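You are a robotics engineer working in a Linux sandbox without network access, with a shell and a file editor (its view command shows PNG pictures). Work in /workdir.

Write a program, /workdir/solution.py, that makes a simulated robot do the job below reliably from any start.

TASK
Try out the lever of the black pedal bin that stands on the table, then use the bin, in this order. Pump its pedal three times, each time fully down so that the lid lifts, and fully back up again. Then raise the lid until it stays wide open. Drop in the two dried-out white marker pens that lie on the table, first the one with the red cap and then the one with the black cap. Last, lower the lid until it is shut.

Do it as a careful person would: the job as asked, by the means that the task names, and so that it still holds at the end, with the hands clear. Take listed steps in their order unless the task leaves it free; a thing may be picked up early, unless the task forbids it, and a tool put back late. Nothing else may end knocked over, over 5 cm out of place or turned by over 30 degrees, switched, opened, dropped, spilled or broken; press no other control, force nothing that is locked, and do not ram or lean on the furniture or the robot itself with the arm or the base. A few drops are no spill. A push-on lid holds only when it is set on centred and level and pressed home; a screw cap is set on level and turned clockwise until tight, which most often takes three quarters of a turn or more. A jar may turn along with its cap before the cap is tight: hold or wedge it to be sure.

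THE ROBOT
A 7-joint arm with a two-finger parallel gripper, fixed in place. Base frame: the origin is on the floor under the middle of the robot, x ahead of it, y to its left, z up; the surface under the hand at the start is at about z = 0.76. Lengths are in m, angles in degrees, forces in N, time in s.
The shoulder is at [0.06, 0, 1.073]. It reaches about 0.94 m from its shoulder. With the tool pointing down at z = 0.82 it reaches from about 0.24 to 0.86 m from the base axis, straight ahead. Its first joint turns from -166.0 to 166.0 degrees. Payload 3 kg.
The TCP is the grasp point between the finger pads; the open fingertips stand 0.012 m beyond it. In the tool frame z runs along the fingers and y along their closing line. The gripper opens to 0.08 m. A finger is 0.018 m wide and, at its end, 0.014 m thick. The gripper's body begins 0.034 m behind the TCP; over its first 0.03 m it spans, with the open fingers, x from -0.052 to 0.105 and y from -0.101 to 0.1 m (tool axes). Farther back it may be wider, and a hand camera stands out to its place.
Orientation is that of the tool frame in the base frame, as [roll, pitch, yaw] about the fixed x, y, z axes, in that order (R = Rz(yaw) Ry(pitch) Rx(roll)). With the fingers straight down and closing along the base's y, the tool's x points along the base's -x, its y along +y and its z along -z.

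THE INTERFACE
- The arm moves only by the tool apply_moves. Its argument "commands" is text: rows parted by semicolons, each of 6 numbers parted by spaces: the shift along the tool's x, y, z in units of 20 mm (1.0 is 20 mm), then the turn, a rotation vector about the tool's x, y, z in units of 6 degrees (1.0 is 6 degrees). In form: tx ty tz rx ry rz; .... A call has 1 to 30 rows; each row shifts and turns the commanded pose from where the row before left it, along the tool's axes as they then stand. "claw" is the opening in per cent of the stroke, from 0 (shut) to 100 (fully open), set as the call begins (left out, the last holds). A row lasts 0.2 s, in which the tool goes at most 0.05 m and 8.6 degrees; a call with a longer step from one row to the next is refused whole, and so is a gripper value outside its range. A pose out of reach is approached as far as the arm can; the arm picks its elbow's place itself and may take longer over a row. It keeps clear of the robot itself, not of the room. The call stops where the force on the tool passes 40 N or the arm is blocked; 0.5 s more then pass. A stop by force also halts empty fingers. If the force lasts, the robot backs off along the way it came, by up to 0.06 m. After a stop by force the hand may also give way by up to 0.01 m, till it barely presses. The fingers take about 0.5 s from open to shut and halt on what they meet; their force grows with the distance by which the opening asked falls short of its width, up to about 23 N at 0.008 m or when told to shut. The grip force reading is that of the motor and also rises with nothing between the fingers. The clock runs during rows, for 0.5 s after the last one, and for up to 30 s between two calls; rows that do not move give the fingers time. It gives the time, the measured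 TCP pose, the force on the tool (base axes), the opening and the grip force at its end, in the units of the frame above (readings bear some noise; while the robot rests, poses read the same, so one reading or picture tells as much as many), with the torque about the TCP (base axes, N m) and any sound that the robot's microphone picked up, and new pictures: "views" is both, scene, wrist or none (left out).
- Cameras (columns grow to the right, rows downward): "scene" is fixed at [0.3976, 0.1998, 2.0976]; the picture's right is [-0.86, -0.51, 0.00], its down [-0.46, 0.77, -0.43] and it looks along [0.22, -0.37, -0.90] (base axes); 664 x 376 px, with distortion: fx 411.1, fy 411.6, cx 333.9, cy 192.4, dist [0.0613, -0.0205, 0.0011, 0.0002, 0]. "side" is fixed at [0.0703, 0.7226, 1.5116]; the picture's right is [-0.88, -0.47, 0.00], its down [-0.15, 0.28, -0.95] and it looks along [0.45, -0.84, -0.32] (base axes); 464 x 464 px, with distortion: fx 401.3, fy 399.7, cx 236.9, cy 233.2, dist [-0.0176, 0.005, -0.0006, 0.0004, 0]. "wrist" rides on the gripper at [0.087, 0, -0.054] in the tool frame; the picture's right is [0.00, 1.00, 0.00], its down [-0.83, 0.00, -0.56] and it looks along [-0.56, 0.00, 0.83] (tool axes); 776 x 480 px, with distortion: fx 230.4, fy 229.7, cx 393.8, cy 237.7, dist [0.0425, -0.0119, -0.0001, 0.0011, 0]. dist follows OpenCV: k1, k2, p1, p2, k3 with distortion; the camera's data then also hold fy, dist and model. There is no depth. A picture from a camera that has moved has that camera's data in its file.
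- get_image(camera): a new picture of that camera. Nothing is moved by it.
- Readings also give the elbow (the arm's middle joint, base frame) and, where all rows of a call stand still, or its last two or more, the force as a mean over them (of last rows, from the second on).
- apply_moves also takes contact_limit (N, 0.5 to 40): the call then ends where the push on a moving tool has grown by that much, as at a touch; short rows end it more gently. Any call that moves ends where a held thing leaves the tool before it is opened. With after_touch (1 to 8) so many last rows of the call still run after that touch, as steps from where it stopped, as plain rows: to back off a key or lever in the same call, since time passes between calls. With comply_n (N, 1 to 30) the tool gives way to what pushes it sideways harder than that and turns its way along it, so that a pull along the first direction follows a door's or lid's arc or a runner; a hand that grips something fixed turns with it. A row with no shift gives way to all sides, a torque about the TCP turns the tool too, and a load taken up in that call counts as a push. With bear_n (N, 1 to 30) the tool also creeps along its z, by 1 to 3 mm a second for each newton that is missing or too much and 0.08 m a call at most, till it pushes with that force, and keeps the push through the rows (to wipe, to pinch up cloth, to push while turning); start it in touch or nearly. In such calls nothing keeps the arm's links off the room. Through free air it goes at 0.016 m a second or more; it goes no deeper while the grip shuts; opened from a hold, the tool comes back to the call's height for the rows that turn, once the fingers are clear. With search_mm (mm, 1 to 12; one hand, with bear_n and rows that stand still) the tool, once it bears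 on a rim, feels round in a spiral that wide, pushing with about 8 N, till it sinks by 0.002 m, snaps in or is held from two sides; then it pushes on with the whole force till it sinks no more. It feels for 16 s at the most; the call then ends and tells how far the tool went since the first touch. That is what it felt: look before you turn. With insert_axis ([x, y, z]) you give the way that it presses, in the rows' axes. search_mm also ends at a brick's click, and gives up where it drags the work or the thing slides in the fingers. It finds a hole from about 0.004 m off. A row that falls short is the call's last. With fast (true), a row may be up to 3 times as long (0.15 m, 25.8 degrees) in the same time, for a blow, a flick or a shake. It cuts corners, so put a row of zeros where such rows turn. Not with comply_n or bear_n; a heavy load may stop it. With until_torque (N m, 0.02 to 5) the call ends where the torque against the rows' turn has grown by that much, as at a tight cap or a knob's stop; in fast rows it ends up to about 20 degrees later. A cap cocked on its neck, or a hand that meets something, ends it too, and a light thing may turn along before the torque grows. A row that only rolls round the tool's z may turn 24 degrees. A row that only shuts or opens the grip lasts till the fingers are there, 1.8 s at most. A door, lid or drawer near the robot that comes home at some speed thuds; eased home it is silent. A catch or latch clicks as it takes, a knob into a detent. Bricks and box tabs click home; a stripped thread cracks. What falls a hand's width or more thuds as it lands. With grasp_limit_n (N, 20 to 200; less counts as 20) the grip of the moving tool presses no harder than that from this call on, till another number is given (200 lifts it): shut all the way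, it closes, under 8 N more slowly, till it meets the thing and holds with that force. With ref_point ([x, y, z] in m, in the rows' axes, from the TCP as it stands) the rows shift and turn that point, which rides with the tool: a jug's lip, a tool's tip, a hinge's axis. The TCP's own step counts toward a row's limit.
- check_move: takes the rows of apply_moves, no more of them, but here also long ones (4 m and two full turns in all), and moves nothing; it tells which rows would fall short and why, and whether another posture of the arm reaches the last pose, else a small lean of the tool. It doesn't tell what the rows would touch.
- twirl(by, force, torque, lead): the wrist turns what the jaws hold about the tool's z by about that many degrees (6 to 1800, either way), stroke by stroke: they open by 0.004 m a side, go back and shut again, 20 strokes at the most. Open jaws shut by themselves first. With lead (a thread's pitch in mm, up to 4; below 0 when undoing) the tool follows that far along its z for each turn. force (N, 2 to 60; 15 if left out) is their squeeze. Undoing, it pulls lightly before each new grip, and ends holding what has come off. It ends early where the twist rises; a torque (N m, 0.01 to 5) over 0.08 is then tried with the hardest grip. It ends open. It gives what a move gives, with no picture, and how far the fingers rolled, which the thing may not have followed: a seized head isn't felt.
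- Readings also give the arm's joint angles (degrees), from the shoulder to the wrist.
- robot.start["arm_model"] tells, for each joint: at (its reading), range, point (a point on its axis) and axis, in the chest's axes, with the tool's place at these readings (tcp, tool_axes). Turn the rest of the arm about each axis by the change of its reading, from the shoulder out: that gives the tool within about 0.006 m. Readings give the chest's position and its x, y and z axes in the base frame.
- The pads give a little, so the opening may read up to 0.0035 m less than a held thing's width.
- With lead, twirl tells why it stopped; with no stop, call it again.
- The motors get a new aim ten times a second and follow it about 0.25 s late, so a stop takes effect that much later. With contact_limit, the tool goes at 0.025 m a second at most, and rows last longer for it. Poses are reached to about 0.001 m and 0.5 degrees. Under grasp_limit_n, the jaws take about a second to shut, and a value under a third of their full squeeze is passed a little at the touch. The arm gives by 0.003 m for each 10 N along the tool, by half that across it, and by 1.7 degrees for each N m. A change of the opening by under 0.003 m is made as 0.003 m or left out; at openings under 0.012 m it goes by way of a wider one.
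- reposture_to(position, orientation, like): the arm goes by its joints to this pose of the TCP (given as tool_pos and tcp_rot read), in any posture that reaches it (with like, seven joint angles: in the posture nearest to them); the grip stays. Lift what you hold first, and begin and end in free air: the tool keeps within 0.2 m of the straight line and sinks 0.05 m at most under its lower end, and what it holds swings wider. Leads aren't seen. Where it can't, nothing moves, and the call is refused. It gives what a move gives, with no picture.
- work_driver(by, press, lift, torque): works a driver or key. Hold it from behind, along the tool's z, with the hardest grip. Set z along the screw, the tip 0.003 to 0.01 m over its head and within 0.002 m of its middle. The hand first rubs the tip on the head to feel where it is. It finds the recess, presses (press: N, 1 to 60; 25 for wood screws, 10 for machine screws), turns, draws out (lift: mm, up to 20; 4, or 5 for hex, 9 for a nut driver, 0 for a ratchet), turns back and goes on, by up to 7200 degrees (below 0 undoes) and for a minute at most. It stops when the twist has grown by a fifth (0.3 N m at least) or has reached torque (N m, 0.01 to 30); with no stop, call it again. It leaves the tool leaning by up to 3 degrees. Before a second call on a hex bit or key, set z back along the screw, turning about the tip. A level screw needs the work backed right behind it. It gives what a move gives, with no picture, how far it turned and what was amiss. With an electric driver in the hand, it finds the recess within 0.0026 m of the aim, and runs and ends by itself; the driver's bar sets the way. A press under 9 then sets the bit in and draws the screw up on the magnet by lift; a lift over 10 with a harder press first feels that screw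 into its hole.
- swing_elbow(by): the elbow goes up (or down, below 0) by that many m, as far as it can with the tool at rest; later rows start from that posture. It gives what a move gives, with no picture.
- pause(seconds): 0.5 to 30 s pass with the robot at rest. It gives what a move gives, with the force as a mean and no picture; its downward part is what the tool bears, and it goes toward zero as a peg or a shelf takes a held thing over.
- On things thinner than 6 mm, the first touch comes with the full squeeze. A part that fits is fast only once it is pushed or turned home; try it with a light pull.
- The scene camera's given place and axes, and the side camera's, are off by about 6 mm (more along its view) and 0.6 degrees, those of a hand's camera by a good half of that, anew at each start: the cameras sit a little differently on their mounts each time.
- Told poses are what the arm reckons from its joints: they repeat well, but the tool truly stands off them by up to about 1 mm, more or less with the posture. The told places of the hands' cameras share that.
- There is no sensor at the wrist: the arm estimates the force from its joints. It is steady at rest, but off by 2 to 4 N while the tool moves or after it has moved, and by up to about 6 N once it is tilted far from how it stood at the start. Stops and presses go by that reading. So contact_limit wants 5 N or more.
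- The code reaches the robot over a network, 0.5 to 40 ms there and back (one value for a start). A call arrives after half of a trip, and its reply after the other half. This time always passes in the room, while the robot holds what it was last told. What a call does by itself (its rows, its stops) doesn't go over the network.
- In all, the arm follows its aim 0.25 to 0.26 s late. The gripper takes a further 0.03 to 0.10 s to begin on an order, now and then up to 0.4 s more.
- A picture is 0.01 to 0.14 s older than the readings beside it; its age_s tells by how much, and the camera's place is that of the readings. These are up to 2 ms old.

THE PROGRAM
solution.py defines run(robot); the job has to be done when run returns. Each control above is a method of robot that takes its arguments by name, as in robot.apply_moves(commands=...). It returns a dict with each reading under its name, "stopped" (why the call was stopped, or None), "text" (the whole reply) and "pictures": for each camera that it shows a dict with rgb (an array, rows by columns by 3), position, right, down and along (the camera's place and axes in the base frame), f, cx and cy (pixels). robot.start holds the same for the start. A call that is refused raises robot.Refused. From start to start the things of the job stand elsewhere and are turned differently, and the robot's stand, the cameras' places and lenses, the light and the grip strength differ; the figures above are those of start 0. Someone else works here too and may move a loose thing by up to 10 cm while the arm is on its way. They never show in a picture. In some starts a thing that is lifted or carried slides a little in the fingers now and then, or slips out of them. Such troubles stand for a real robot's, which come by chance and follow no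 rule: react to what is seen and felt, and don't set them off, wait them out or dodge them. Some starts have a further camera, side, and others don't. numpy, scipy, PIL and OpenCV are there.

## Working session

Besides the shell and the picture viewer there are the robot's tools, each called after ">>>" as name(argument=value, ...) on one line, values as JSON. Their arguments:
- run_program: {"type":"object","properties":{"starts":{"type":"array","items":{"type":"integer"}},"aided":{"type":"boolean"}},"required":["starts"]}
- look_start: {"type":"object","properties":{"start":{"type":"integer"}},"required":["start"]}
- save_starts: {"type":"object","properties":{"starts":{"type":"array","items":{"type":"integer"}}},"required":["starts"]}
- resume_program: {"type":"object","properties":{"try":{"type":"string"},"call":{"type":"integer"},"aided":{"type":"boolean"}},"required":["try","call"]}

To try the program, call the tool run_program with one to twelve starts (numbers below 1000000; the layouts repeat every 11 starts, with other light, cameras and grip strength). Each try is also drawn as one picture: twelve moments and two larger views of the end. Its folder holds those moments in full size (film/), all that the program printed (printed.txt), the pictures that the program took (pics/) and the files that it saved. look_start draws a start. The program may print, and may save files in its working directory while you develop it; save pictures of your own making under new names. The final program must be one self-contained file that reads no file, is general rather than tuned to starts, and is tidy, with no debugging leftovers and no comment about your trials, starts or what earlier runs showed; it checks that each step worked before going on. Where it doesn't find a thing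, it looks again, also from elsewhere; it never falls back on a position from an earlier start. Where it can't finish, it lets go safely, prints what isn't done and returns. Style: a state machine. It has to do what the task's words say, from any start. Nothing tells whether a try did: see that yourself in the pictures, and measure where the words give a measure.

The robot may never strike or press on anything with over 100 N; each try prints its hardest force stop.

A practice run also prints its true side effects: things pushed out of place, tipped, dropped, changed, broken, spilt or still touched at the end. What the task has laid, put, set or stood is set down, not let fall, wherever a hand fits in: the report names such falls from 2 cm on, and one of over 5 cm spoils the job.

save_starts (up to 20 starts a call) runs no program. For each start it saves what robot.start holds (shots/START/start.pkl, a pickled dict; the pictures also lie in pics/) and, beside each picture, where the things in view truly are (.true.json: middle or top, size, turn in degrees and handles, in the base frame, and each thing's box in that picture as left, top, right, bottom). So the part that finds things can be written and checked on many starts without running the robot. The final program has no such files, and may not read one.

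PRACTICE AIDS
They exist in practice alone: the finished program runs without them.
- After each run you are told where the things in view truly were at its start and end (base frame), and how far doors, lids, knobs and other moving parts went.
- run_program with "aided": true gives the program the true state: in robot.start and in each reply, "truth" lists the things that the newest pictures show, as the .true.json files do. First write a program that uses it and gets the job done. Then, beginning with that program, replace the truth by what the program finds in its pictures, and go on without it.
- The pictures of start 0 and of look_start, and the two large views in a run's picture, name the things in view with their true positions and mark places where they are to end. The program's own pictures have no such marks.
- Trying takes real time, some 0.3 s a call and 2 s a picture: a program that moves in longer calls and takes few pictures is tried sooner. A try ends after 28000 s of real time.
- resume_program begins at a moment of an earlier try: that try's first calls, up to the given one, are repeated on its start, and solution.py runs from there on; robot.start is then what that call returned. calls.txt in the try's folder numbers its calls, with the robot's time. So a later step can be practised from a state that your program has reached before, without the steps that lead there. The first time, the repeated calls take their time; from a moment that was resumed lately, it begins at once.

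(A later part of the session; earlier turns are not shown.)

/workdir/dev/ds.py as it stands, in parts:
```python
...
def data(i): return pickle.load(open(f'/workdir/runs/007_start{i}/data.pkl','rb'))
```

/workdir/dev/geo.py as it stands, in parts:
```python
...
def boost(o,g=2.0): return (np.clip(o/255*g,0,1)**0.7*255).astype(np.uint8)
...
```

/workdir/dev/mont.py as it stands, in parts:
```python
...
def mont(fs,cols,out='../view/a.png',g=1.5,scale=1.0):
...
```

```bash
cd /workdir; cat src/s4_arm.py src/s5_plans.py
```

```text
# ----------------------------------------------------------------------------------------------
# The arm: its model and its moves
# ----------------------------------------------------------------------------------------------

FINGERTIP = 0.012
FULL_OPENING = 0.08
CAMERA_PLACE = np.array([0.087, 0.0, -0.054])
CAMERA_AXES = frame([-0.56, 0.0, 0.83], [1.0, 0.0, 0.0])
HAND = np.vstack([
    box_points((-0.021, 0.021), (-0.103, 0.103), (-0.075, -0.034), 0.021),
    box_points((-0.024, 0.024), (-0.1, 0.1), (-0.12, -0.09), 0.05),
    box_points((-0.052, -0.03), (-0.021, 0.021), (-0.083, -0.044), 0.022),
    box_points((-0.013, 0.013), (-0.013, 0.013), (-0.027, -0.002), 0.03) @ CAMERA_AXES.T
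    + CAMERA_PLACE,
    np.linspace([0.035, 0, -0.093], [0.08, 0, -0.075], 4),
    box_points((-0.018, 0.018), (-0.095, -0.06), (-0.15, -0.115), 0.04),
    rings([(0.046, -0.112), (0.046, -0.14), (0.046, -0.17)], 12)])
PAD = box_points((-0.009, 0.009), (0.0, 0.014), (-0.006, FINGERTIP), 0.02)
KNUCKLE = box_points((-0.0105, 0.0105), (0.012, 0.026), (-0.034, -0.02), 0.03)


def both_fingers(points, opening):
    one = points + [0, opening / 2, 0]
    return np.vstack([one, one * [1, -1, 1]])


def hand_points(opening, pads=True):
    """Points on the hand's surface, in the tool frame."""
    finger = np.vstack([PAD, KNUCKLE]) if pads else KNUCKLE
    return np.vstack([HAND, both_fingers(finger, opening)])


def placed(points, p, R):
    """Tool-frame points at each of the poses (p, R)."""
    return p[..., None, :] + points @ np.swapaxes(R, -1, -2)


class Chain:
    """Kinematics of the arm, for many postures at once."""

    LEAST_ELBOW_BEND = np.radians(28)

    def __init__(self, start):
        model = start["arm_model"]
        chest, axes = np.array(start["chest position"]), np.array(start["chest axes"])
        self.at = np.radians(model["at"])
        self.low, self.high = np.radians(model["range"]).T
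        self.low[3] = self.LEAST_ELBOW_BEND
        self.points = np.array(model["point"]) @ axes + chest
        self.axes = unit(np.array(model["axis"]) @ axes)
        self.tcp = np.array(model["tcp"]) @ axes + chest
        self.tool = (np.array(model["tool_axes"]) @ axes).T

    def forward(self, q):
        """Tool positions and axes, and a point and the direction of each joint's axis."""
        R, shift, points, axes = np.tile(np.eye(3), (len(q), 1, 1)), 0.0, [], []
        for i in range(7):
            points.append(R @ self.points[i] + shift)
            axes.append(R @ self.axes[i])
            R = R @ turn((q[:, i:i + 1] - self.at[i]) * self.axes[i])
            shift = points[-1] - R @ self.points[i]
        return R @ self.tcp + shift, R @ self.tool, np.stack(points, 1), np.stack(axes, 1)

    def solve(self, p, R, q, steps):
        """Postures near q that reach the poses, and how far each one falls short."""
        for _ in range(steps):
            tcp, tool, points, axes = self.forward(q)
            miss = np.hstack([p - tcp, 0.3 * turn_of(R @ tool.transpose(0, 2, 1))])
            if np.abs(miss).max() < 3e-4:
                break
            effect = np.concatenate([np.cross(axes, tcp[:, None] - points), 0.3 * axes], 2)
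            normal = effect.transpose(0, 2, 1) @ effect + 4e-4 * np.eye(6)
            step = (effect @ np.linalg.solve(normal, miss[..., None]))[..., 0]
            step *= np.minimum(1, 0.3 / (np.abs(step).max(1, keepdims=True) + 1e-9))
            q = np.clip(q + step, self.low, self.high)
        return q, np.linalg.norm(miss, axis=1)

    def links(self, q):
        """Spheres that cover the arm from elbow to wrist: centres and radii."""
        tcp, tool, points, axes = self.forward(q)
        elbow, wrist, along, aside = points[:, 3], points[:, 4], axes[:, 4], axes[:, 5]
        back = -tool[:, :, 2]
        spheres = [(elbow + 0.06 * axes[:, 3], 0.062), (elbow - 0.06 * axes[:, 3], 0.062),
                   (wrist - 0.3 * along, 0.062), (wrist - 0.23 * along, 0.06),
                   (wrist - 0.16 * along + 0.06 * aside, 0.045),
                   (wrist - 0.08 * along + 0.085 * aside, 0.042),
                   (wrist + 0.08 * aside, 0.052), (wrist + 0.01 * aside, 0.056),
                   (tcp + 0.2 * back, 0.05), (tcp + 0.245 * back, 0.05),
                   ((wrist + tcp + 0.207 * back) / 2, 0.05)]
        return np.stack([c for c, _ in spheres], 1), np.array([r for _, r in spheres])

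    def slack(self, q):
        """The least angle that is left to a joint's limit."""
        return np.minimum(q - self.low, self.high - q).min(-1)


class Room:
    """What the arm has to keep clear of."""

    COLUMN = ((0.05, 0.0), 0.1, 0.0, 1.14)
    MAST = ((-0.18, 0.165), 0.08, 0.0, 1.65)
    UNSEEN_HEIGHT = 0.16

    def __init__(self):
        self.bin, self.lid, self.clutter, self.pens = None, 0.0, None, {}

    def gap(self, points, ignore=None):
        """Distance from the nearest thing, leaving out the pen of the colour to ignore."""
        height = points[..., 2] - TABLE_Z
        gaps = [cylinder_gap(points, *self.COLUMN), cylinder_gap(points, *self.MAST), height]
        gaps.append(self.clutter.gap(points) if self.clutter else height - self.UNSEEN_HEIGHT)
        if self.bin:
            gaps.append(self.bin.gap(points, self.lid))
        gaps += [pen.gap(points) for colour, pen in self.pens.items() if colour != ignore]
        return np.minimum.reduce(gaps)


class Trouble(Exception):
    """A step did not go as planned."""


class Arm:
    """Moves the robot, and remembers its last readings and the pose last asked of it."""

    TRAVEL_GAP = 0.05
    JOINT_WEIGHTS = np.array([1.0, 1.0, 1.0, 0.8, 0.5, 0.5, 0.3])
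    USUAL = np.array([0.0, 0.2, 0.0, 1.8, 0.0, 1.2, -0.8])
    USUAL_SPREAD = np.array([0.6, 0.3, 0.7, 0.3, 2.0, 0.3, 2.4])

    def __init__(self, robot, room):
        self.robot, self.room = robot, room
        self.chain = Chain(robot.start)
        self.random = np.random.default_rng(0)
        self.load = np.zeros((0, 3))
        self.take(robot.start)

    def take(self, reply, aim=None):
        self.reply = reply
        self.p = np.array(reply["tool_pos"])
        self.R = Rotation.from_euler("xyz", reply["tcp_rot"], degrees=True).as_matrix()
        self.q = np.radians(reply["joint angles"])
        self.force = np.array(reply["force"])
        self.opening = reply["width"]
        self.stopped = reply["stopped"]
        reached = aim is not None and not self.stopped and np.linalg.norm(aim[0] - self.p) < 0.015
        self.aim = aim if reached else (self.p, self.R)

    def heard(self, sound):
        return sound in self.reply["text"].partition("heard:")[2]

    # Straight moves

    def glide(self, poses, step=0.03, rest=0, opening=None, **options):
        """Go in straight lines through the poses, then rest for so many rows; tell if it did."""
        p, R = self.aim
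        rows, aims = [], []
        for next_p, next_R in poses:
            shift, spin = next_p - p, turn_of(R.T @ next_R)
            count = int(np.ceil(max(np.linalg.norm(shift) / step,
                                    np.linalg.norm(spin) / np.radians(7), 1e-3)))
            for _ in range(count):
                rows.append(np.r_[R.T @ shift / 0.02, np.degrees(spin) / 6] / count)
                p, R = p + shift / count, R @ turn(spin / count)
                aims.append((p, R))
        rows += [np.zeros(6)] * rest
        aims += [(p, R)] * rest
        if opening is not None:
            options["claw"] = float(100 * opening / FULL_OPENING)
        for first in range(0, len(rows), 30):
            text = "; ".join(" ".join(f"{v:.5f}" for v in row) for row in rows[first:first + 30])
            self.take(self.robot.apply_moves(commands=text, **options), aims[first:first + 30][-1])
            if self.stopped:
                return False
        return np.linalg.norm(self.p - p) < 0.015

    def shift(self, by, **options):
        return self.glide([(self.aim[0] + by, self.aim[1])], **options)

    def grip(self, opening):
        self.glide([], rest=3, opening=opening)

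    # Planned moves

    def link_gaps(self, q):
        centres, radii = self.chain.links(q)
        return (self.room.gap(centres) - radii).min(-1)

    def gaps(self, q):
        """How clear of the room the arm, the hand and its load are in each posture."""
        points = np.vstack([hand_points(self.opening), self.load])
        hand = self.room.gap(placed(points, *self.chain.forward(q)[:2])).min(-1)
        return np.minimum(hand, self.link_gaps(q))

    def follow(self, p, R, q, steps=12):
        """For each way (p: ways x poses x 3), a first posture near q and the way's ease.

        The ease is in metres of clearance: at most 0, less where the links come near the room,
        a joint nears its limit or the posture is far from the present one.
        """
        first, worst = self.chain.solve(p[:, 0], R[:, 0], q, steps)
        q, slack, gap, jump = first, self.chain.slack(first), self.link_gaps(first), 0.0
        for k in range(1, p.shape[1]):
            before = q
            q, miss = self.chain.solve(p[:, k], R[:, k], q, 8)
            worst, jump = np.maximum(worst, miss), np.maximum(jump, np.abs(q - before).max(1))
            slack, gap = np.minimum(slack, self.chain.slack(q)), np.minimum(gap, self.link_gaps(q))
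        ease = (np.minimum(gap - 0.03, 0) + 0.04 * np.minimum(slack - 0.15, 0)
                + 0.05 * np.minimum(0.5 - jump, 0) - 0.001 * np.abs(first[:, 2])
                - 0.001 * np.linalg.norm((first - self.q) * self.JOINT_WEIGHTS, axis=1))
        return first, np.where((worst < 0.001) & (gap > 0.005), ease, -np.inf)

    def postures(self, p, R, tries):
        """For each way, the best of several first postures and its ease."""
        ways = len(p)
        p, R = np.repeat(p, tries, 0), np.repeat(R, tries, 0)
        q = self.USUAL + self.random.uniform(-1, 1, (len(p), 7)) * self.USUAL_SPREAD
        q[:, 0] += np.arctan2(p[:, 0, 1], p[:, 0, 0])
        q[::tries] = self.q
        q, ease = self.follow(p, R, q, steps=40)
        best = np.arange(ways) * tries + ease.reshape(ways, tries).argmax(1)
        return q[best], ease[best]

    def choose(self, plan):
        """Search a plan's choices for the best that the arm can do; also give its first posture."""
        low, high = np.array(plan.LIMITS).T
        choices = self.random.uniform(low, high, (plan.SAMPLES, len(low)))
        merits = np.concatenate([plan.merits(some) for some in np.array_split(choices, 8)])
        best = np.argsort(-merits)[:200]
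        choices = choices[best]
        q, ease = self.postures(*plan.poses(choices), tries=6)
        totals = merits[best] + ease
        for scale in np.geomspace(0.15, 0.02, plan.ROUNDS):
            best = np.argsort(-totals)[:25]
            parents = np.tile(best, 6)
            noise = self.random.normal(0, scale, (len(parents), len(low) + 7))
            noise *= self.random.random(noise.shape) < 0.6
            varied = np.clip(choices[parents] + noise[:, 7:] * (high - low), low, high)
            varied_q, ease = self.follow(*plan.poses(varied), q[parents] + 2 * noise[:, :7])
            choices, q = np.vstack([choices[best], varied]), np.vstack([q[best], varied_q])
            totals = np.r_[totals[best], plan.merits(varied) + ease]
        best = np.argmax(totals)
        if not np.isfinite(totals[best]):
            raise Trouble(f"the arm can't reach {plan.GOAL}")
        return choices[best], q[best]

    def route(self, goal):
        """Postures that lead to the goal clear of the room: straight, else by way of one or two."""
        ends = self.gaps(np.array([self.q, goal]))
        share = np.linspace(0, 1, 16)

        def clear(a, b, gap_a, gap_b):
            need = np.minimum(np.minimum(gap_a + 0.1 * share, gap_b + 0.1 * (1 - share)) - 0.004,
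                              self.TRAVEL_GAP)
            return np.all(self.gaps(a + share[:, None] * (b - a)) > need)

        def length(q):
            return np.linalg.norm(q * self.JOINT_WEIGHTS, axis=-1)

        if clear(self.q, goal, *ends):
            return [goal]
        vias = self.q + self.random.uniform(0, 1, (600, 1)) * (goal - self.q)
        vias += self.random.normal(0, 1, (600, 7)) * self.random.uniform(0.05, 0.6, (600, 1))
        vias = np.clip(vias, self.chain.low + 0.1, self.chain.high - 0.1)
        vias = vias[self.gaps(vias) > self.TRAVEL_GAP]
        outs, ins = [], []
        for via in vias[np.argsort(length(vias - self.q) + length(vias - goal))][:250]:
            out, back = clear(self.q, via, ends[0], 1), clear(via, goal, 1, ends[1])
            if out and back:
                return [via, goal]
            outs += [via] * bool(out)
            ins += [via] * bool(back)
        for a in outs[:10]:
            for b in ins[:10]:
                if clear(a, b, 1, 1):
                    return [a, b, goal]
        raise Trouble("found no clear way for the arm")

    def travel(self, goal):
        """Go by the joints to a posture, in steps short enough to keep to the checked route."""
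        for corner in self.route(goal):
            begin = self.q
            count = int(np.ceil(np.abs((corner - begin) * self.JOINT_WEIGHTS).max() / 0.6 + 1e-3))
            for q in np.linspace(begin, corner, count + 1)[1:]:
                p, R = (v[0] for v in self.chain.forward(q[None])[:2])
                try:
                    reply = self.robot.reposture_to(
                        position=p.tolist(), like=np.degrees(q).tolist(),
                        orientation=Rotation.from_matrix(R).as_euler("xyz", degrees=True).tolist())
                except self.robot.Refused as refusal:
                    raise Trouble(f"a move was refused: {refusal}")
                self.take(reply, (p, R))
                if self.stopped:
                    raise Trouble(f"a move was stopped: {self.stopped}")

    def aim_camera(self, eye, target):
        """Bring the hand's camera to a place, or as near as it gets, and point it at the target."""
        rolls = np.radians([0, -25, 25, -50, 50])
        toward_robot = unit(self.chain.points[0] - eye)
        ways = []
        for back in (0.0, 0.05, 0.1, 0.15):
            place = eye + back * toward_robot
            for roll in rolls:
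                camera = frame(target - place, toward_robot * [1, 1, 0] - 0.5 * UP)
                R = camera @ turn(roll * UP) @ CAMERA_AXES.T
                ways.append((place - R @ CAMERA_PLACE, R, -0.2 * back - 0.004 * abs(roll)))
        p, R, merits = (np.array(v) for v in zip(*ways))
        gaps = self.room.gap(placed(hand_points(self.opening), p, R)).min(-1)
        q, ease = self.postures(p[:, None], R[:, None], tries=8)
        totals = merits + ease + np.minimum(gaps - self.TRAVEL_GAP, 0)
        if not np.isfinite(totals.max()):
            raise Trouble("the arm can't bring its camera where it should look from")
        self.travel(q[np.argmax(totals)])


# ----------------------------------------------------------------------------------------------
# Plans: each turns rows of free choices into ways (lists of hand poses) and rates them
# ----------------------------------------------------------------------------------------------

POINTING_DOWN = np.diag([1.0, -1.0, -1.0])


def leaning(lean_x, lean_y, yaw):
    """Tool axes that point down, turned by the yaw, with the wrist leaning toward x and y."""
    return turn(np.c_[-lean_y, lean_x, 0 * yaw]) @ turn(yaw[:, None] * UP) @ POINTING_DOWN


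def clearance_merit(gaps):
    """Clearance counts in full while it is scarce, and little beyond that."""
    return 0.85 * np.minimum(gaps, 0.016) + 0.15 * np.minimum(gaps, 0.04)


class Plan:
    SAMPLES = 1600
    ROUNDS = 10

    def __init__(self, room):
        self.room, self.bin = room, room.bin

    def way(self, choice):
        """The poses of one choice."""
        p, R = self.poses(choice[None])
        return list(zip(p[0], R[0]))


class PedalPlan(Plan):
    """Press the pedal with one finger of the open hand, which keeps the hand off the bin's wall.

    The way: entry, look, over the clutter, hover, pedal down.
    """

    GOAL = "the pedal"
    LIMITS = [(0.0, 0.9), (-0.7, 0.7), (-np.pi, np.pi), (0.15, 0.167), (-0.034, 0.034), (-1, 1)]
    HOVER = 0.01

    def fingers(self, choices):
        """The points of the finger that presses, in the tool frame."""
        finger = np.vstack([PAD, KNUCKLE]) + [0, FULL_OPENING / 2, 0]
        return finger * np.where(choices[:, 5:, None] > 0, 1, [1, -1, 1])

    def poses(self, choices):
        lean_x, lean_y, yaw, x, y, _ = choices.T
        R = self.bin.axes @ leaning(lean_x, lean_y, yaw)
        finger = self.fingers(choices) @ R.transpose(0, 2, 1)
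        tip = finger[np.arange(len(R)), finger[..., 2].argmin(1)]
        touch = self.bin.world(np.c_[x, y, 0 * x + Bin.PEDAL_Z]) - tip
        steps = np.array([(0.05, 0.04 * self.bin.side, 0.2), (0, 0, 0.14), (0, 0, 0.07),
                          (0, 0, self.HOVER), (0, 0, -Bin.PEDAL_TRAVEL - 0.002)])
        return touch[:, None] + steps @ self.bin.axes.T, np.repeat(R[:, None], len(steps), 1)

    def gaps(self, choices):
        p, R = self.poses(choices)
        pressing = self.fingers(choices)
        others = np.concatenate([np.tile(HAND, (len(p), 1, 1)), pressing * [1, -1, 1]], 1)
        return np.minimum(
            self.room.gap(placed(others[:, None], p[:, [0, 1, 4]], R[:, :3])).min((1, 2)),
            self.room.gap(placed(pressing, p[:, 2], R[:, 2])).min(1))

    def merits(self, choices):
        near_edge = np.maximum(choices[:, 3] - 0.16, 0) + np.maximum(abs(choices[:, 4]) - 0.025, 0)
        return clearance_merit(self.gaps(choices)) - 0.15 * near_edge


class LidPlan(Plan):
    """Take the lid's tab loosely between the fingers, from the side, and turn it about the hinge.

    The way: look, at the tab, five steps of the arc, backed off.
    """

    GOAL = "the lid's tab"
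    LIMITS = [(np.radians(48), np.radians(57))]
    SAMPLES = 24
    ROUNDS = 3
    BACK = 0.1

    def __init__(self, room, end):
        super().__init__(room)
        self.end = end

    def pose(self, bearing, lid, back=0.0):
        """The hand's pose at the tab, coming from that bearing and backed off so far."""
        mirror = [1, self.bin.side, 1]
        R = frame(-heading(bearing) * mirror, heading(bearing + np.pi / 2) * mirror)
        p = np.array([0.145, 0.02, Bin.TAB_Z]) * mirror - back * R[..., 2]
        return self.bin.world(Bin.swing(p, lid)), self.bin.axes @ turn([0, -lid, 0]) @ R

    def poses(self, choices):
        arc = [(lid, 0.0) for lid in np.linspace(self.room.lid, self.end, 6)]
        stops = [(self.room.lid, self.BACK), *arc, (self.end, self.BACK)]
        p, R = zip(*[self.pose(choices[:, 0], *stop) for stop in stops])
        return np.stack(p, 1), np.stack(R, 1)

    def merits(self, choices):
        return -0.03 * abs(choices[:, 0] - np.radians(53))


class PickPlan(Plan):
    """Take a pen from above. The jaws may stand askew to it: it lines up as they shut.

    The way: entry, look, at the pen.
    """

    GOAL = "the pen"
    LIMITS = [(-0.05, 0.045), (-0.8, 0.8), (-0.9, 0.9), (-0.2, 0.2), (-1, 1)]

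    def __init__(self, room, pen):
        super().__init__(room)
        self.pen = pen

    @staticmethod
    def opening(choices):
        return 0.036 + 0.035 * abs(choices[..., 1])

    def pads(self, choices):
        pads = PAD + self.opening(choices)[:, None, None] * [0, 0.5, 0]
        return np.concatenate([pads, pads * [1, -1, 1]], 1)

    def held(self, choice):
        """The pen as it lies between the shut jaws."""
        along, askew = choice[:2]
        axis = turn(askew * UP) @ self.pen.axis
        middle = self.pen.middle + along * (self.pen.axis - axis)
        return Pen(self.pen.colour, middle - Pen.BARREL_OFFSET * axis, axis)

    def poses(self, choices):
        along, askew, pitch, roll, flip = choices.T
        yaw = np.arctan2(*self.pen.axis[1::-1]) + askew + np.pi * (flip > 0)
        R = (leaning(0 * yaw, 0 * yaw, yaw) @ turn(pitch[:, None] * [0, 1, 0])
             @ turn(roll[:, None] * [1, 0, 0]))
        lowest = (self.pads(choices) @ R.transpose(0, 2, 1))[..., 2].min(1)
        rise = TABLE_Z + 0.002 - lowest - self.pen.middle[2]
        p = self.pen.middle + along[:, None] * self.pen.axis + rise[:, None] * UP
        p -= rise[:, None] * R[:, 2:, 2] ** -1 * (R[:, :, 2] * [-1, -1, 0]) * 0.5
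        outward = unit((self.pen.middle - self.bin.origin) * [1, 1, 0])
        steps = np.array([0.17 * UP + 0.04 * outward, 0.09 * UP, 0 * UP])
        return p[:, None] + steps, np.repeat(R[:, None], len(steps), 1)

    def gaps(self, choices):
        p, R = self.poses(choices)
        hand = placed(hand_points(0.06, pads=False), p, R)
        pads = placed(self.pads(choices), p[:, 2] + 0.012 * UP, R[:, 2])
        swung = np.array([self.held(choice).hull() for choice in choices])
        return np.minimum.reduce([self.room.gap(hand, self.pen.colour).min((1, 2)),
                                  self.room.gap(pads, self.pen.colour).min(1) + 0.008,
                                  self.bin.gap(swung, 0.0).min(1) + 0.012])

    def merits(self, choices):
        along, askew, pitch, roll, _ = abs(choices).T
        return (clearance_merit(self.gaps(choices)) - 4 * along ** 2 - 0.016 * askew ** 2
                - 0.006 * pitch ** 2 - 0.03 * roll)


class DropPlan(Plan):
    """Bring the held pen into the middle of the bin's mouth, as low as the hand can go.

    The way: entry, over the mouth, in the mouth.
    """

    GOAL = "the bin's mouth"
    LIMITS = [(-0.8, 0.8), (-0.8, 0.8), (-np.pi, np.pi), (-0.04, 0.04), (-0.04, 0.04), (-0.02, 0.06)]
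    SAMPLES = 800
    ROUNDS = 6

    def __init__(self, room, load):
        super().__init__(room)
        self.load = load

    def poses(self, choices):
        R = leaning(*choices[:, :3].T)
        p = self.bin.origin + Bin.RIM_Z * UP + choices[:, 3:] - R @ self.load.mean(0)
        inward = -unit(self.bin.origin * [1, 1, 0])
        steps = np.array([0.13 * UP + 0.08 * inward, 0.07 * UP, 0 * UP])
        return p[:, None] + steps, np.repeat(R[:, None], len(steps), 1)

    def gaps(self, choices):
        points = np.vstack([hand_points(0.05), self.load])
        return self.room.gap(placed(points, *self.poses(choices))).min((1, 2))

    def merits(self, choices):
        p, R = self.poses(choices)
        spread = np.linalg.norm(self.bin.local(placed(self.load, p[:, 2], R[:, 2]))[..., :2], axis=2)
        return (np.minimum(self.gaps(choices), 0.025) - 0.1 * choices[:, 5]
                - np.maximum(spread.max(1) - 0.08, 0))
```

```bash
cd /workdir; cat dev/lib.py dev/ds.py dev/geo.py dev/mont.py dev/t8.py; cat solution.py | head -150
```

```text
import sys,glob,os
ORDER=[f for f in ['/workdir/src/%s.py'%n for n in ('s1_geometry','s2_things','s3_vision','s3b_table','s4_arm','s5_plans','s6_job')] if os.path.exists(f)]
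_src=''.join(open(f).read() for f in ORDER)
exec(compile(_src,'/tmp/all.py','exec'))
open('/tmp/all.py','w').write(_src)
from ds import *
def tbin(t):
    b=[o for o in t if o['name']=='pedal bin'][0]
    return Bin(b['centre'][0],b['centre'][1],np.radians(b['yaw']-90))
FINGER=np.vstack([box_points((-0.012,0.012),(-0.002,0.017),(-0.008,0.014),1),box_points((-0.014,0.014),(0.0,0.031),(-0.036,-0.03),1)])
def wview(pic,mount,opening=0.08):
    v=View(pic,mount)
    R=v.told_axes@np.array([[0,1,0],[-0.83,0,-0.56],[-0.56,0,0.83]])/1.0012; p=v.told_place-R@CAMERA_PLACE
    v.clear-=v.cover([placed((FINGER+[0,opening/2,0])*[1,s,1],p,R) for s in (1,-1)]+[placed(box_points((-0.021,0.021),(-0.11,0.11),(-0.075,-0.034),0.01),p,R)])
    return v
def draw(v,parts=None,g=2.0,s=1):
    im=boost(v.rgb[...,::-1],g).copy(); im[v.clear<0.5]//=2
    if s!=1: im=cv2.resize(im,None,fx=s,fy=s,interpolation=cv2.INTER_CUBIC)
    if parts:
        P,T,N=v.outline(parts)
        for x,y in (v.project(P)+0.5)*s-0.5: cv2.circle(im,(int(round(x)),int(round(y))),1 if s>1 else 0,(0,255,0),-1)
    return im

def tpens(t): return [(np.array(o['centre']),heading(np.radians(o['yaw']))) for o in t if o['name']=='marker pen']
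import pickle,numpy as np,cv2
from geo import *
from mont import mont
def data(i): return pickle.load(open(f'/workdir/runs/007_start{i}/data.pkl','rb'))
import numpy as np, cv2, json, pickle
def project(cam, P):
    P=np.asarray(P,float); d=P-np.asarray(cam['position'])
    x=d@np.asarray(cam['right']); y=d@np.asarray(cam['down']); z=d@np.asarray(cam['along'])
    z=np.where(z<1e-3,1e-3,z)
    x=x/z; y=y/z
    k1,k2,p1,p2,k3=cam['dist']; r2=np.minimum(x*x+y*y,4.5)
    g=1+k1*r2+k2*r2*r2+k3*r2**3
    xd=x*g+2*p1*x*y+p2*(r2+2*x*x); yd=y*g+p1*(r2+2*y*y)+2*p2*x*y
    return np.stack([cam['f']*xd+cam['cx'],cam['fy']*yd+cam['cy']],-1)
def ray(cam,uv):
    K=np.array([[cam['f'],0,cam['cx']],[0,cam['fy'],cam['cy']],[0,0,1]])
    n=cv2.undistortPoints(np.asarray(uv,float).reshape(-1,1,2),K,np.asarray(cam['dist'],float)).reshape(-1,2)
    return n[:,:1]*np.asarray(cam['right'])+n[:,1:]*np.asarray(cam['down'])+np.asarray(cam['along'])
def onplane(cam,uv,z):
    r=ray(cam,uv); p=np.asarray(cam['position'])
    return p+r*((z-p[2])/r[:,2])[:,None]
def load(i):
    s=pickle.load(open(f'/workdir/shots/{i}/start.pkl','rb'))
    t=json.load(open(f'/workdir/shots/{i}/pics/000_scene.true.json'))['things']
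    return s,t
def binpose(t):
    b=[o for o in t if o['name']=='pedal bin'][0]
    return np.array(b['centre'][:2]), np.radians(b['yaw']-90)
def topdown(cam,c,a,z,x0,x1,y0,y1,res):
    u=np.arange(x0,x1,res); v=np.arange(y1,y0,-res)
    U,V=np.meshgrid(u,v)
    P=np.stack([c[0]+U*np.cos(a)-V*np.sin(a),c[1]+U*np.sin(a)+V*np.cos(a),np.full_like(U,z)],-1)
    m=project(cam,P).astype(np.float32)
    return cv2.remap(cam['rgb'],m[...,0],m[...,1],cv2.INTER_CUBIC)
def boost(o,g=2.0): return (np.clip(o/255*g,0,1)**0.7*255).astype(np.uint8)
def loadpic(path):
    cam=json.load(open(path.replace('.png','.json')))
    for k in ('position','right','down','along','dist'): cam[k]=np.array(cam[k],float)
    cam['rgb']=cv2.imread(path)[...,::-1].copy(); return cam
def planeview(cam,o,eu,ev,u0,u1,v0,v1,res,grid=0.01,g=2.5):
    u=np.arange(u0,u1,res); v=np.arange(v1,v0,-res); U,V=np.meshgrid(u,v)
    P=o+U[...,None]*eu+V[...,None]*ev
    m=project(cam,P).astype(np.float32)
    im=boost(cv2.remap(cam['rgb'],m[...,0],m[...,1],cv2.INTER_CUBIC),g)[...,::-1].copy()
    for a in np.arange(np.ceil(u0/grid),u1/grid):
        x=int(round((a*grid-u0)/res))
        if a%2==0: cv2.putText(im,str(int(round(a*grid*100))),(x-5,12),0,0.4,(0,255,255),1)
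        for b in np.arange(np.ceil(v0/grid),v1/grid):
            y=int(round((v1-b*grid)/res)); cv2.circle(im,(x,y),1 if a%5==0 and b%5==0 else 0,(0,255,0),-1)
            if b%2==0: cv2.putText(im,str(int(round(b*grid*100))),(0,y+4),0,0.4,(0,255,255),1)
    return im
import sys,cv2,numpy as np
from geo import boost
def mont(fs,cols,out='../view/a.png',g=1.5,scale=1.0):
    ims=[boost(cv2.imread(f),g) if isinstance(f,str) else f for f in fs]
    if scale!=1: ims=[cv2.resize(i,None,fx=scale,fy=scale,interpolation=cv2.INTER_AREA if scale<1 else cv2.INTER_CUBIC) for i in ims]
    h=max(i.shape[0] for i in ims); w=max(i.shape[1] for i in ims)
    ims=[np.pad(i,((0,h-i.shape[0]),(0,w-i.shape[1]),(0,0))) for i in ims]
    for i,f in zip(ims,fs):
        if isinstance(f,str): cv2.putText(i,f.split('runs/')[-1].replace('/pics/',' '),(5,18),0,0.5,(0,0,255),1)
    while len(ims)%cols: ims.append(np.zeros_like(ims[0]))
    cv2.imwrite(out,np.vstack([np.hstack(ims[k:k+cols]) for k in range(0,len(ims),cols)]))
if __name__=='__main__':
    import glob
    d=glob.glob(f'/workdir/runs/{int(sys.argv[1]):03d}_*')[0]
    mont([f'{d}/pics/{n}.png' for n in sys.argv[4:]],int(sys.argv[2]),'/workdir/view/a.png',scale=float(sys.argv[3]))
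from lib import *
import time
M=pickle.load(open('mounts.pkl','rb'))
class Rob: pass
def setup(i):
    d=data(i); B=tbin(d['truth']); T=tpens(d['truth'])
    V=[wview(p,M[i]) for p in [d['start']['wrist']]+d['views'][:4]]
    room=Room(); room.bin=B; room.pens={c:Pen(c,m-0.0205*a,a) for c,(m,a) in zip(('red','black'),T)}
    C=Clutter(B); [C.carve(v,B,0) for v in V]; C.settle(B,room.pens.values()); room.clutter=C
    r=Rob(); r.start=load(i)[0]; return room,Arm(r,room)
np.set_printoptions(precision=3,suppress=True,linewidth=200)
if __name__=='__main__':
  for i in range(11):
    room,arm=setup(i)
    def go(plan,name):
        t0=time.time(); c,q=arm.choose(plan); p,R=plan.poses(c[None]); _,e=arm.follow(p,R,q[None])
        print(i,name,c,'gap %.3f'%(plan.gaps(c[None])[0] if hasattr(plan,'gaps') else 0),'ease %.3f'%e[0],np.degrees(q).round(),round(time.time()-t0,1)); return c
    go(PedalPlan(room),'pedal'); go(LidPlan(room,Bin.WIDE_OPEN),'up   '); room.lid=Bin.WIDE_OPEN
    for col in ('red','black'):
        pl=PickPlan(room,room.pens[col]); c=go(pl,col.ljust(5)); p,R=pl.way(c)[-1]; del room.pens[col]
        go(DropPlan(room,(pl.held(c).hull()-p)@R),'drop ')
    go(LidPlan(room,0),'down ')
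"""Pump a pedal bin's pedal, raise its lid, drop two marker pens in and lower the lid.

The program is a state machine (class Job). It finds the bin, the pens and the clutter in its
pictures, plans each hand pose against a model of the arm and the room, and checks each step.
Lengths are in metres and angles in radians, unless a name says otherwise.
"""
import cv2
import numpy as np
from scipy import ndimage
from scipy.spatial.transform import Rotation

# ----------------------------------------------------------------------------------------------
# Geometry
# ----------------------------------------------------------------------------------------------

TABLE_Z = 0.76
UP = np.array([0.0, 0.0, 1.0])


def unit(v):
    v = np.asarray(v, float)
    return v / np.linalg.norm(v, axis=-1, keepdims=True)


def turn(vector):
    """Rotation matrices of rotation vectors."""
    return Rotation.from_rotvec(vector).as_matrix()


def turn_of(matrix):
    """Rotation vectors of rotation matrices."""
    return Rotation.from_matrix(matrix).as_rotvec()


def frame(z, x):
    """Axes (as columns) with the given z, and with x as near to the given one as can be."""
    z = unit(z)
    x = unit(x - z * np.sum(np.asarray(x) * z, -1, keepdims=True))
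    return np.stack([x, np.cross(z, x), z], -1)


def heading(angle):
    """Level unit vectors."""
    angle = np.asarray(angle, float)
    return np.stack([np.cos(angle), np.sin(angle), np.zeros_like(angle)], -1)


def rings(profile, count):
    """Points on level circles about the z axis; the profile lists (radius, z)."""
    around = heading(np.linspace(0, 2 * np.pi, count, endpoint=False))
    return np.vstack([radius * around + z * UP for radius, z in profile])


def box_points(x, y, z, step):
    """Points on the faces of a box."""
    lines = [np.linspace(a, b, int(np.ceil((b - a) / step)) + 1) for a, b in (x, y, z)]
    grid = np.stack(np.meshgrid(*lines, indexing="ij"), -1)
    shell = np.ones(grid.shape[:3], bool)
    shell[1:-1, 1:-1, 1:-1] = False
    return grid[shell]


def cylinder_gap(points, centre, radius, bottom, top):
    """Signed distance from an upright cylinder."""
    out = np.hypot(points[..., 0] - centre[0], points[..., 1] - centre[1]) - radius
    over = np.maximum(points[..., 2] - top, bottom - points[..., 2])
    return np.where((out > 0) & (over > 0), np.hypot(out, over), np.maximum(out, over))


def box_gap(points, low, high):
    """Signed distance from a box that is square to the axes."""
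    out = np.maximum(np.array(low) - points, points - np.array(high))
    return np.linalg.norm(np.maximum(out, 0), axis=-1) + np.minimum(out.max(-1), 0)


# ----------------------------------------------------------------------------------------------
# The things of the job
# ----------------------------------------------------------------------------------------------

def plate(x0, x1, half0, half1, corner, z0, z1):
    """Corner points of a flat plate with rounded corners; it is half0 wide at x0, half1 at x1."""
    outline = []
    for k, (x, y) in enumerate([(x1, half1), (x0, half0), (x0, -half0), (x1, -half1)]):
        middle = np.array([x, y, 0]) - corner * np.sqrt(2) * heading((k + 0.5) * np.pi / 2)
        outline.append(middle + corner * heading(np.linspace(k, k + 1, 4) * np.pi / 2))
    outline = np.vstack(outline)
    return np.vstack([outline + z0 * UP, outline + z1 * UP])


class Bin:
    """The bin's shape and place. Its frame stands on the table, with x toward the pedal."""

    RADIUS = 0.127
    RIM_Z = 0.347
    HINGE = np.array([-0.125, 0.0, 0.349])
    WIDE_OPEN = np.radians(94)
    TAB_Z = 0.353
    PEDAL_Z = 0.044
    PEDAL_TRAVEL = 0.027
    FIXED_PARTS = {
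        "foot": rings([(0.127, 0.0), (0.127, 0.022)], 48),
        "wall": rings([(0.1235, 0.022), (0.1235, 0.333)], 72),
        "band": rings([(0.126, 0.333), (0.126, 0.346)], 72),
        "pedal": plate(0.128, 0.175, 0.045, 0.045, 0.008, 0.035, 0.044),
    }
    LID_PARTS = {
        "lid": rings([(0.125, 0.349), (0.125, 0.356), (0.115, 0.366), (0.09, 0.378),
                      (0.05, 0.386), (0.01, 0.389)], 72),
        "tab": plate(0.11, 0.147, 0.04, 0.034, 0.006, 0.351, 0.355),
    }

    def __init__(self, x, y, yaw, z=TABLE_Z):
        self.yaw = yaw
        self.origin = np.array([x, y, z])
        self.axes = turn(yaw * UP)
        self.side = 1.0 if self.local(np.zeros(3))[1] > 0 else -1.0

    def world(self, points):
        return np.asarray(points, float) @ self.axes.T + self.origin

    def local(self, points):
        return (points - self.origin) @ self.axes

    def near_side(self, points):
        """World points, from bin coordinates whose y counts toward the robot."""
        return self.world(np.asarray(points, float) * [1, self.side, 1])

    @classmethod
    def swing(cls, points, lid):
        """Where points of the shut lid are once it has turned by this angle (bin frame)."""
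        return (points - cls.HINGE) @ turn([0, lid, 0]) + cls.HINGE

    def parts(self, lid):
        """The convex parts as world points, by name."""
        swung = {name: self.swing(points, lid) for name, points in self.LID_PARTS.items()}
        return {name: self.world(points) for name, points in {**self.FIXED_PARTS, **swung}.items()}

    def gap(self, points, lid):
        """Signed distance from the bin; an open bin is hollow."""
        local = self.local(points)
        on_lid = self.swing(local, -lid)
        body = cylinder_gap(local, (0, 0), self.RADIUS, -1, self.RIM_Z)
        if lid > 1:
            body = np.maximum(body, -cylinder_gap(local, (0, 0), self.RADIUS - 0.01, 0.03, 1))
        return np.minimum.reduce([
            body,
            box_gap(local, (0.12, -0.045, 0.015), (0.175, 0.045, self.PEDAL_Z)),
            cylinder_gap(on_lid, (0, 0), self.RADIUS, self.RIM_Z, 0.365),
            cylinder_gap(on_lid, (0, 0), 0.105, self.RIM_Z, 0.39),
            box_gap(on_lid, (0.11, -0.038, 0.35), (0.147, 0.038, 0.356))])
```

```bash
cd /workdir; cat dev/ex6.py; echo ------; cat dev/ex4.py | head -90; echo -----; cat dev/t5.py dev/t6.py dev/t7.py; cat shots/1/pics/000_scene.true.json | head -120
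```

```text
import pickle,time
def run(robot):
    room=Room(); arm=Arm(robot,room)
    t=robot.start['truth']; t=t['things'] if isinstance(t,dict) else t
    b=[o for o in t if o['name']=='pedal bin'][0]
    room.bin=B=Bin(b['centre'][0],b['centre'][1],np.radians(b['yaw']-90))
    out=[]
    for eye,tg in (((-0.05,0.5,0.5),(-0.05,0.15,0.05)),((-0.3,0.27,0.5),(-0.05,0.12,0.1)),((0.19,0.13,0.53),(0.15,0,0.2)),((0.45,0.3,0.38),(0.1,0.05,0.18))):
        t0=time.process_time()
        arm.aim_camera(B.near_side(eye),B.near_side(tg)); arm.glide([],rest=1,views='wrist')
        print(arm.reply['time'],arm.reply['joint angles'],B.local(arm.reply['pictures']['wrist']['position']).round(3),arm.stopped,round(time.process_time()-t0,2))
        out.append(arm.reply['pictures']['wrist'])
    f=np.radians(53); z=-heading(f); R=B.axes@frame(z,heading(f+np.pi/2)); p=B.world([0.145,0.02,0.353]-0.12*z)
    arm.go_to_best(p[None,None],R[None,None],tries=16); arm.glide([],rest=1,views='wrist'); out.append(arm.reply['pictures']['wrist']); print(arm.reply['joint angles'])
    arm.glide([(B.world([0.145,0.02,0.353]-0.05*z),R)],rest=2,opening=0.036,views='wrist'); out.append(arm.reply['pictures']['wrist'])
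    pickle.dump(dict(views=out,start=robot.start['pictures'],truth=t),open('data.pkl','wb'))
------
H=np.array([-0.125,0,0.349])
def lidpose(th,back=0,phi=53,cs=-1):
    L=rv([0,-np.radians(th),0]); f=np.radians(phi)
    z=-np.array([np.cos(f),np.sin(f),0]); x=cs*np.array([np.sin(f),-np.cos(f),0])
    return H+L@(np.array([0.27,0.020,0.002])-back*z),L@frame(z,x)
def st(r):
    t=r['truth']; t=t['things'] if isinstance(t,dict) else t
    return {o['name']:o.get('now',o['centre']) for o in t if 'pedal' in o['name']},r['text'].split('heard')[1:]
def run(robot):
    A=Arm(robot); c,B=truthbin(robot.start); W=lambda *v: c+B@np.array(v,float)
    def P(th,back=0): p,R=lidpose(th,back); return W(*p),B@R
    p,R=P(0,0.1); p=p+[0,0,0.05]
    A.r=robot.reposture_to(position=list(p),orientation=list(Rot.from_matrix(R).as_euler('xyz',degrees=True)),like=[-10,15,45,110,-110,70,40]); A.show('rep'); print(A.r['text'])
    A.go(*P(0,0.05),claw=45,views='both'); A.show('pre')
    A.go(*P(0),step=0.01,contact_limit=8,views='both'); A.show('in'); robot.get_image(camera='side')
    r=A.send([np.zeros(6)]*3,claw=16,views='both'); A.show('cage')
    for th in (3,6,12,20,28,36,44,52,60,68,74,80,84,88,91,94,96):
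        r=A.go(*P(th),step=0.015,views='both'); A.show(th); print('    ',st(r))
    robot.get_image(camera='side')
    r=A.go(*P(94)); r=A.send([np.zeros(6)]*3,claw=60,views='both'); print(st(r))
    r=A.go(*P(94,0.08),views='both'); A.show('out'); print(st(r)); robot.get_image(camera='side')
    robot.pause(seconds=3)
    for e,t in (((0.06,0.14,0.55),(0,0,0.1)),((0.05,0.05,0.52),(0,0,0.1)),((0.15,0.35,0.5),(-0.05,0,0.4))):
        p,R=look_pose(W(*e),W(*t),B@np.array([0,1,-0.6])); A.go(W(0.1,0.2,0.6),R) if e[0]==0.06 else None
        r=A.go(p,R,views='both'); A.show('look'); print(st(r))
    A.go(W(0.0,0.2,0.65),P(94)[1])
    A.go(*P(94,0.08)); A.go(*P(94),step=0.01,contact_limit=8); A.show('in'); A.send([np.zeros(6)]*3,claw=16)
    for th in (91,88,85,82,78,72,64,56,48,40,32,24,16,8,4,2,0,-1):
        r=A.go(*P(th),step=0.015 if th>5 else 0.003,views='scene'); A.show(th); print('    ',st(r))
    A.go(*P(0)); A.send([np.zeros(6)]*3,claw=60);r=A.go(*P(0,0.1),views='both'); print(st(r))
    pickle.dump(A.log,open('log.pkl','wb'))
-----
from lib import *
import time
M=pickle.load(open('mounts.pkl','rb'))
for i in range(12):
    d=data(i); B=tbin(d['truth']); T=tpens(d['truth']); t0=time.time()
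    V=[wview(p,M[i]) for p in [d['start']['wrist']]+d['views'][:4]]
    row=[]
    for use in ([0,1,2,3,4],[1,2],[1]):
        r=[]
        for s,p in find_pens([V[k] for k in use],B,0,B.near_side([0,0.15,0]),0.55):
            e=[np.linalg.norm(p.barrel-(c-0.0205*a)) for c,a in T]; j=int(np.argmin(e)); c,a=T[j]
            if e[j]<0.02: r.append('%s%.2f(%.0f %.0f %.0f)'%(p.colour[0],s,(p.barrel-c+0.0205*a)@a*1e3,(p.barrel-c)@np.cross(UP,a)*1e3,np.degrees(np.arctan2(np.cross(a,p.axis)[2],a@p.axis))))
            elif s>0.1: r.append('F %s%.2f %s'%(p.colour[0],s,B.local(p.barrel)[:2].round(2)))
        row.append(' '.join(r))
    print(i,' | '.join(row),round(time.time()-t0,1))
from lib import *
import time
M=pickle.load(open('mounts.pkl','rb')); ims=[]; out={}
for i in range(11):
    d=data(i); B=tbin(d['truth']); T=tpens(d['truth']); t0=time.time()
    V=[wview(p,M[i]) for p in [d['start']['wrist']]+d['views'][:4]]
    pens=[Pen('x',c-0.0205*a,a) for c,a in T]
    C=Clutter(B); [C.carve(v,B,0) for v in V]; C.settle(B,pens); print(i,round(time.time()-t0,1))
    h=C.taken.sum(2).T[::-1]*C.STEP
    im=cv2.applyColorMap(np.uint8(np.clip(h/0.16,0,1)*255),cv2.COLORMAP_JET); im[h==0]=0
    im=cv2.resize(im,None,fx=2.5,fy=2.5,interpolation=cv2.INTER_NEAREST)
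    f=lambda p:(int((p[0]+0.6)*500),int((0.6-p[1])*500))
    cv2.circle(im,f((0,0)),62,(255,255,255)); cv2.rectangle(im,f((0.128,-0.046)),f((0.175,0.046)),(255,255,255))
    for p in pens: cv2.line(im,f(B.local(p.middle-0.067*p.axis)),f(B.local(p.middle+0.067*p.axis)),(255,255,255),3)
    cv2.putText(im,str(i),(280,330),0,1,(255,255,255)); ims.append(im)
    C.field=C.field.astype(np.float32); out[i]=(C.field,)
pickle.dump(out,open('clut.pkl','wb'))
mont(ims,3)
from lib import *
d=data(0); B=tbin(d['truth'])
M=pickle.load(open('mounts.pkl','rb'))
S=View(d['start']['scene'],np.zeros(6)); b=fit_bin(B,0,[S],(8,5,3,2)); print(b.pose-B.pose)
ims=[]
for f in ['004_start0/pics/%03d_scene.png'%k for k in (5,11,12,14,16,18)]+['005_start0/pics/%03d_scene.png'%k for k in (3,6,8,13,18,22,26,31,33,59)]+['005_start0/pics/%03d_wrist.png'%k for k in (2,26,31,33,59)]:
    p=loadpic('../runs/'+f)
    v=View(p,np.zeros(6)) if 'scene' in f else wview(p,M[0],0.048)
    bb=b if 'scene' in f else B
    a,s=lid_angle(bb,v); a=np.degrees(a).round(); pk=np.nonzero(s==ndimage.maximum_filter(s,9))[0]; pk=pk[np.argsort(-s[pk])][:4]
    print(f,[(int(a[k]),round(float(s[k]),2)) for k in pk])
    if f[-13:] in('018_scene.png','026_scene.png','026_wrist.png','033_wrist.png','031_wrist.png','059_wrist.png'): ims.append(draw(v,bb.parts(np.radians(a[pk[0]]))))
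mont(ims,2)
{"time_s": 0.0, "things": [{"name": "pedal", "centre": [0.8, 0.148, 0.799], "handles": [[0.8, 0.151, 0.804]], "moves": "turns", "axis": [-1.0, 0.0, 0.0], "pivot": [0.8, -0.097, 0.796], "now": -0.0, "shut_open": [0.0, 6.0], "box": [302, 141, 314, 163]}, {"name": "pedal bin lid", "centre": [0.8, -0.001, 1.123], "handles": [[0.8, 0.135, 1.111]], "moves": "turns", "axis": [1.0, 0.0, 0.0], "pivot": [0.8, -0.127, 1.109], "now": -0.0, "shut_open": [0.0, 94.0], "box": [301, 98, 384, 171]}, {"name": "marker pen", "centre": [0.634, -0.277, 0.769], "size": [0.135, 0.02, 0.018], "yaw": 110.0, "tilt": 0, "foot_top_z": [0.76, 0.778], "box": [379, 217, 413, 222]}, {"name": "pedal bin", "centre": [0.8, -0.002, 0.932], "size": [0.25, 0.25, 0.345], "yaw": -180.0, "tilt": 0, "foot_top_z": [0.76, 1.105], "box": [311, 134, 386, 192]}, {"name": "marker pen", "centre": [0.399, -0.074, 0.769], "size": [0.135, 0.02, 0.018], "yaw": -145.0, "tilt": 0, "foot_top_z": [0.76, 0.778], "box": [325, 243, 339, 277]}]}
```

View /workdir/start0/pics/000_scene.png

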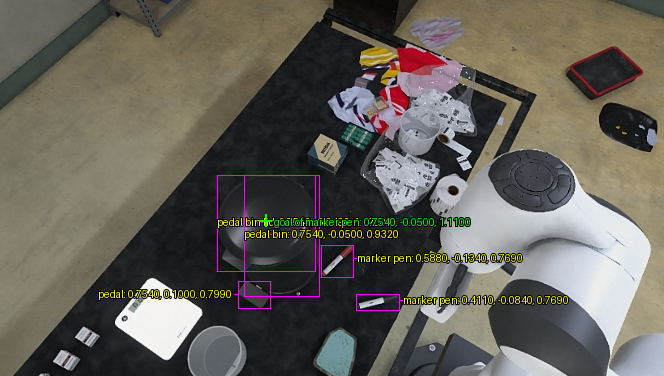

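```bash
cd /workdir/dev; ls ../runs/007_start1/pics; python3 -c "
from lib import *
d=data(1); print(d.keys()); 
mont([boost(p['rgb'][...,::-1],1.8) for p in d['views'][:6]],2,'/workdir/view/a.png',scale=0.9)"
```

```text
000_scene.json
000_scene.png
000_side.json
000_side.png
000_wrist.json
000_wrist.png
003_wrist.json
003_wrist.png
008_wrist.json
008_wrist.png
012_wrist.json
012_wrist.png
015_wrist.json
015_wrist.png
019_wrist.json
019_wrist.png
020_wrist.json
020_wrist.png
dict_keys(['views', 'start', 'truth'])
```

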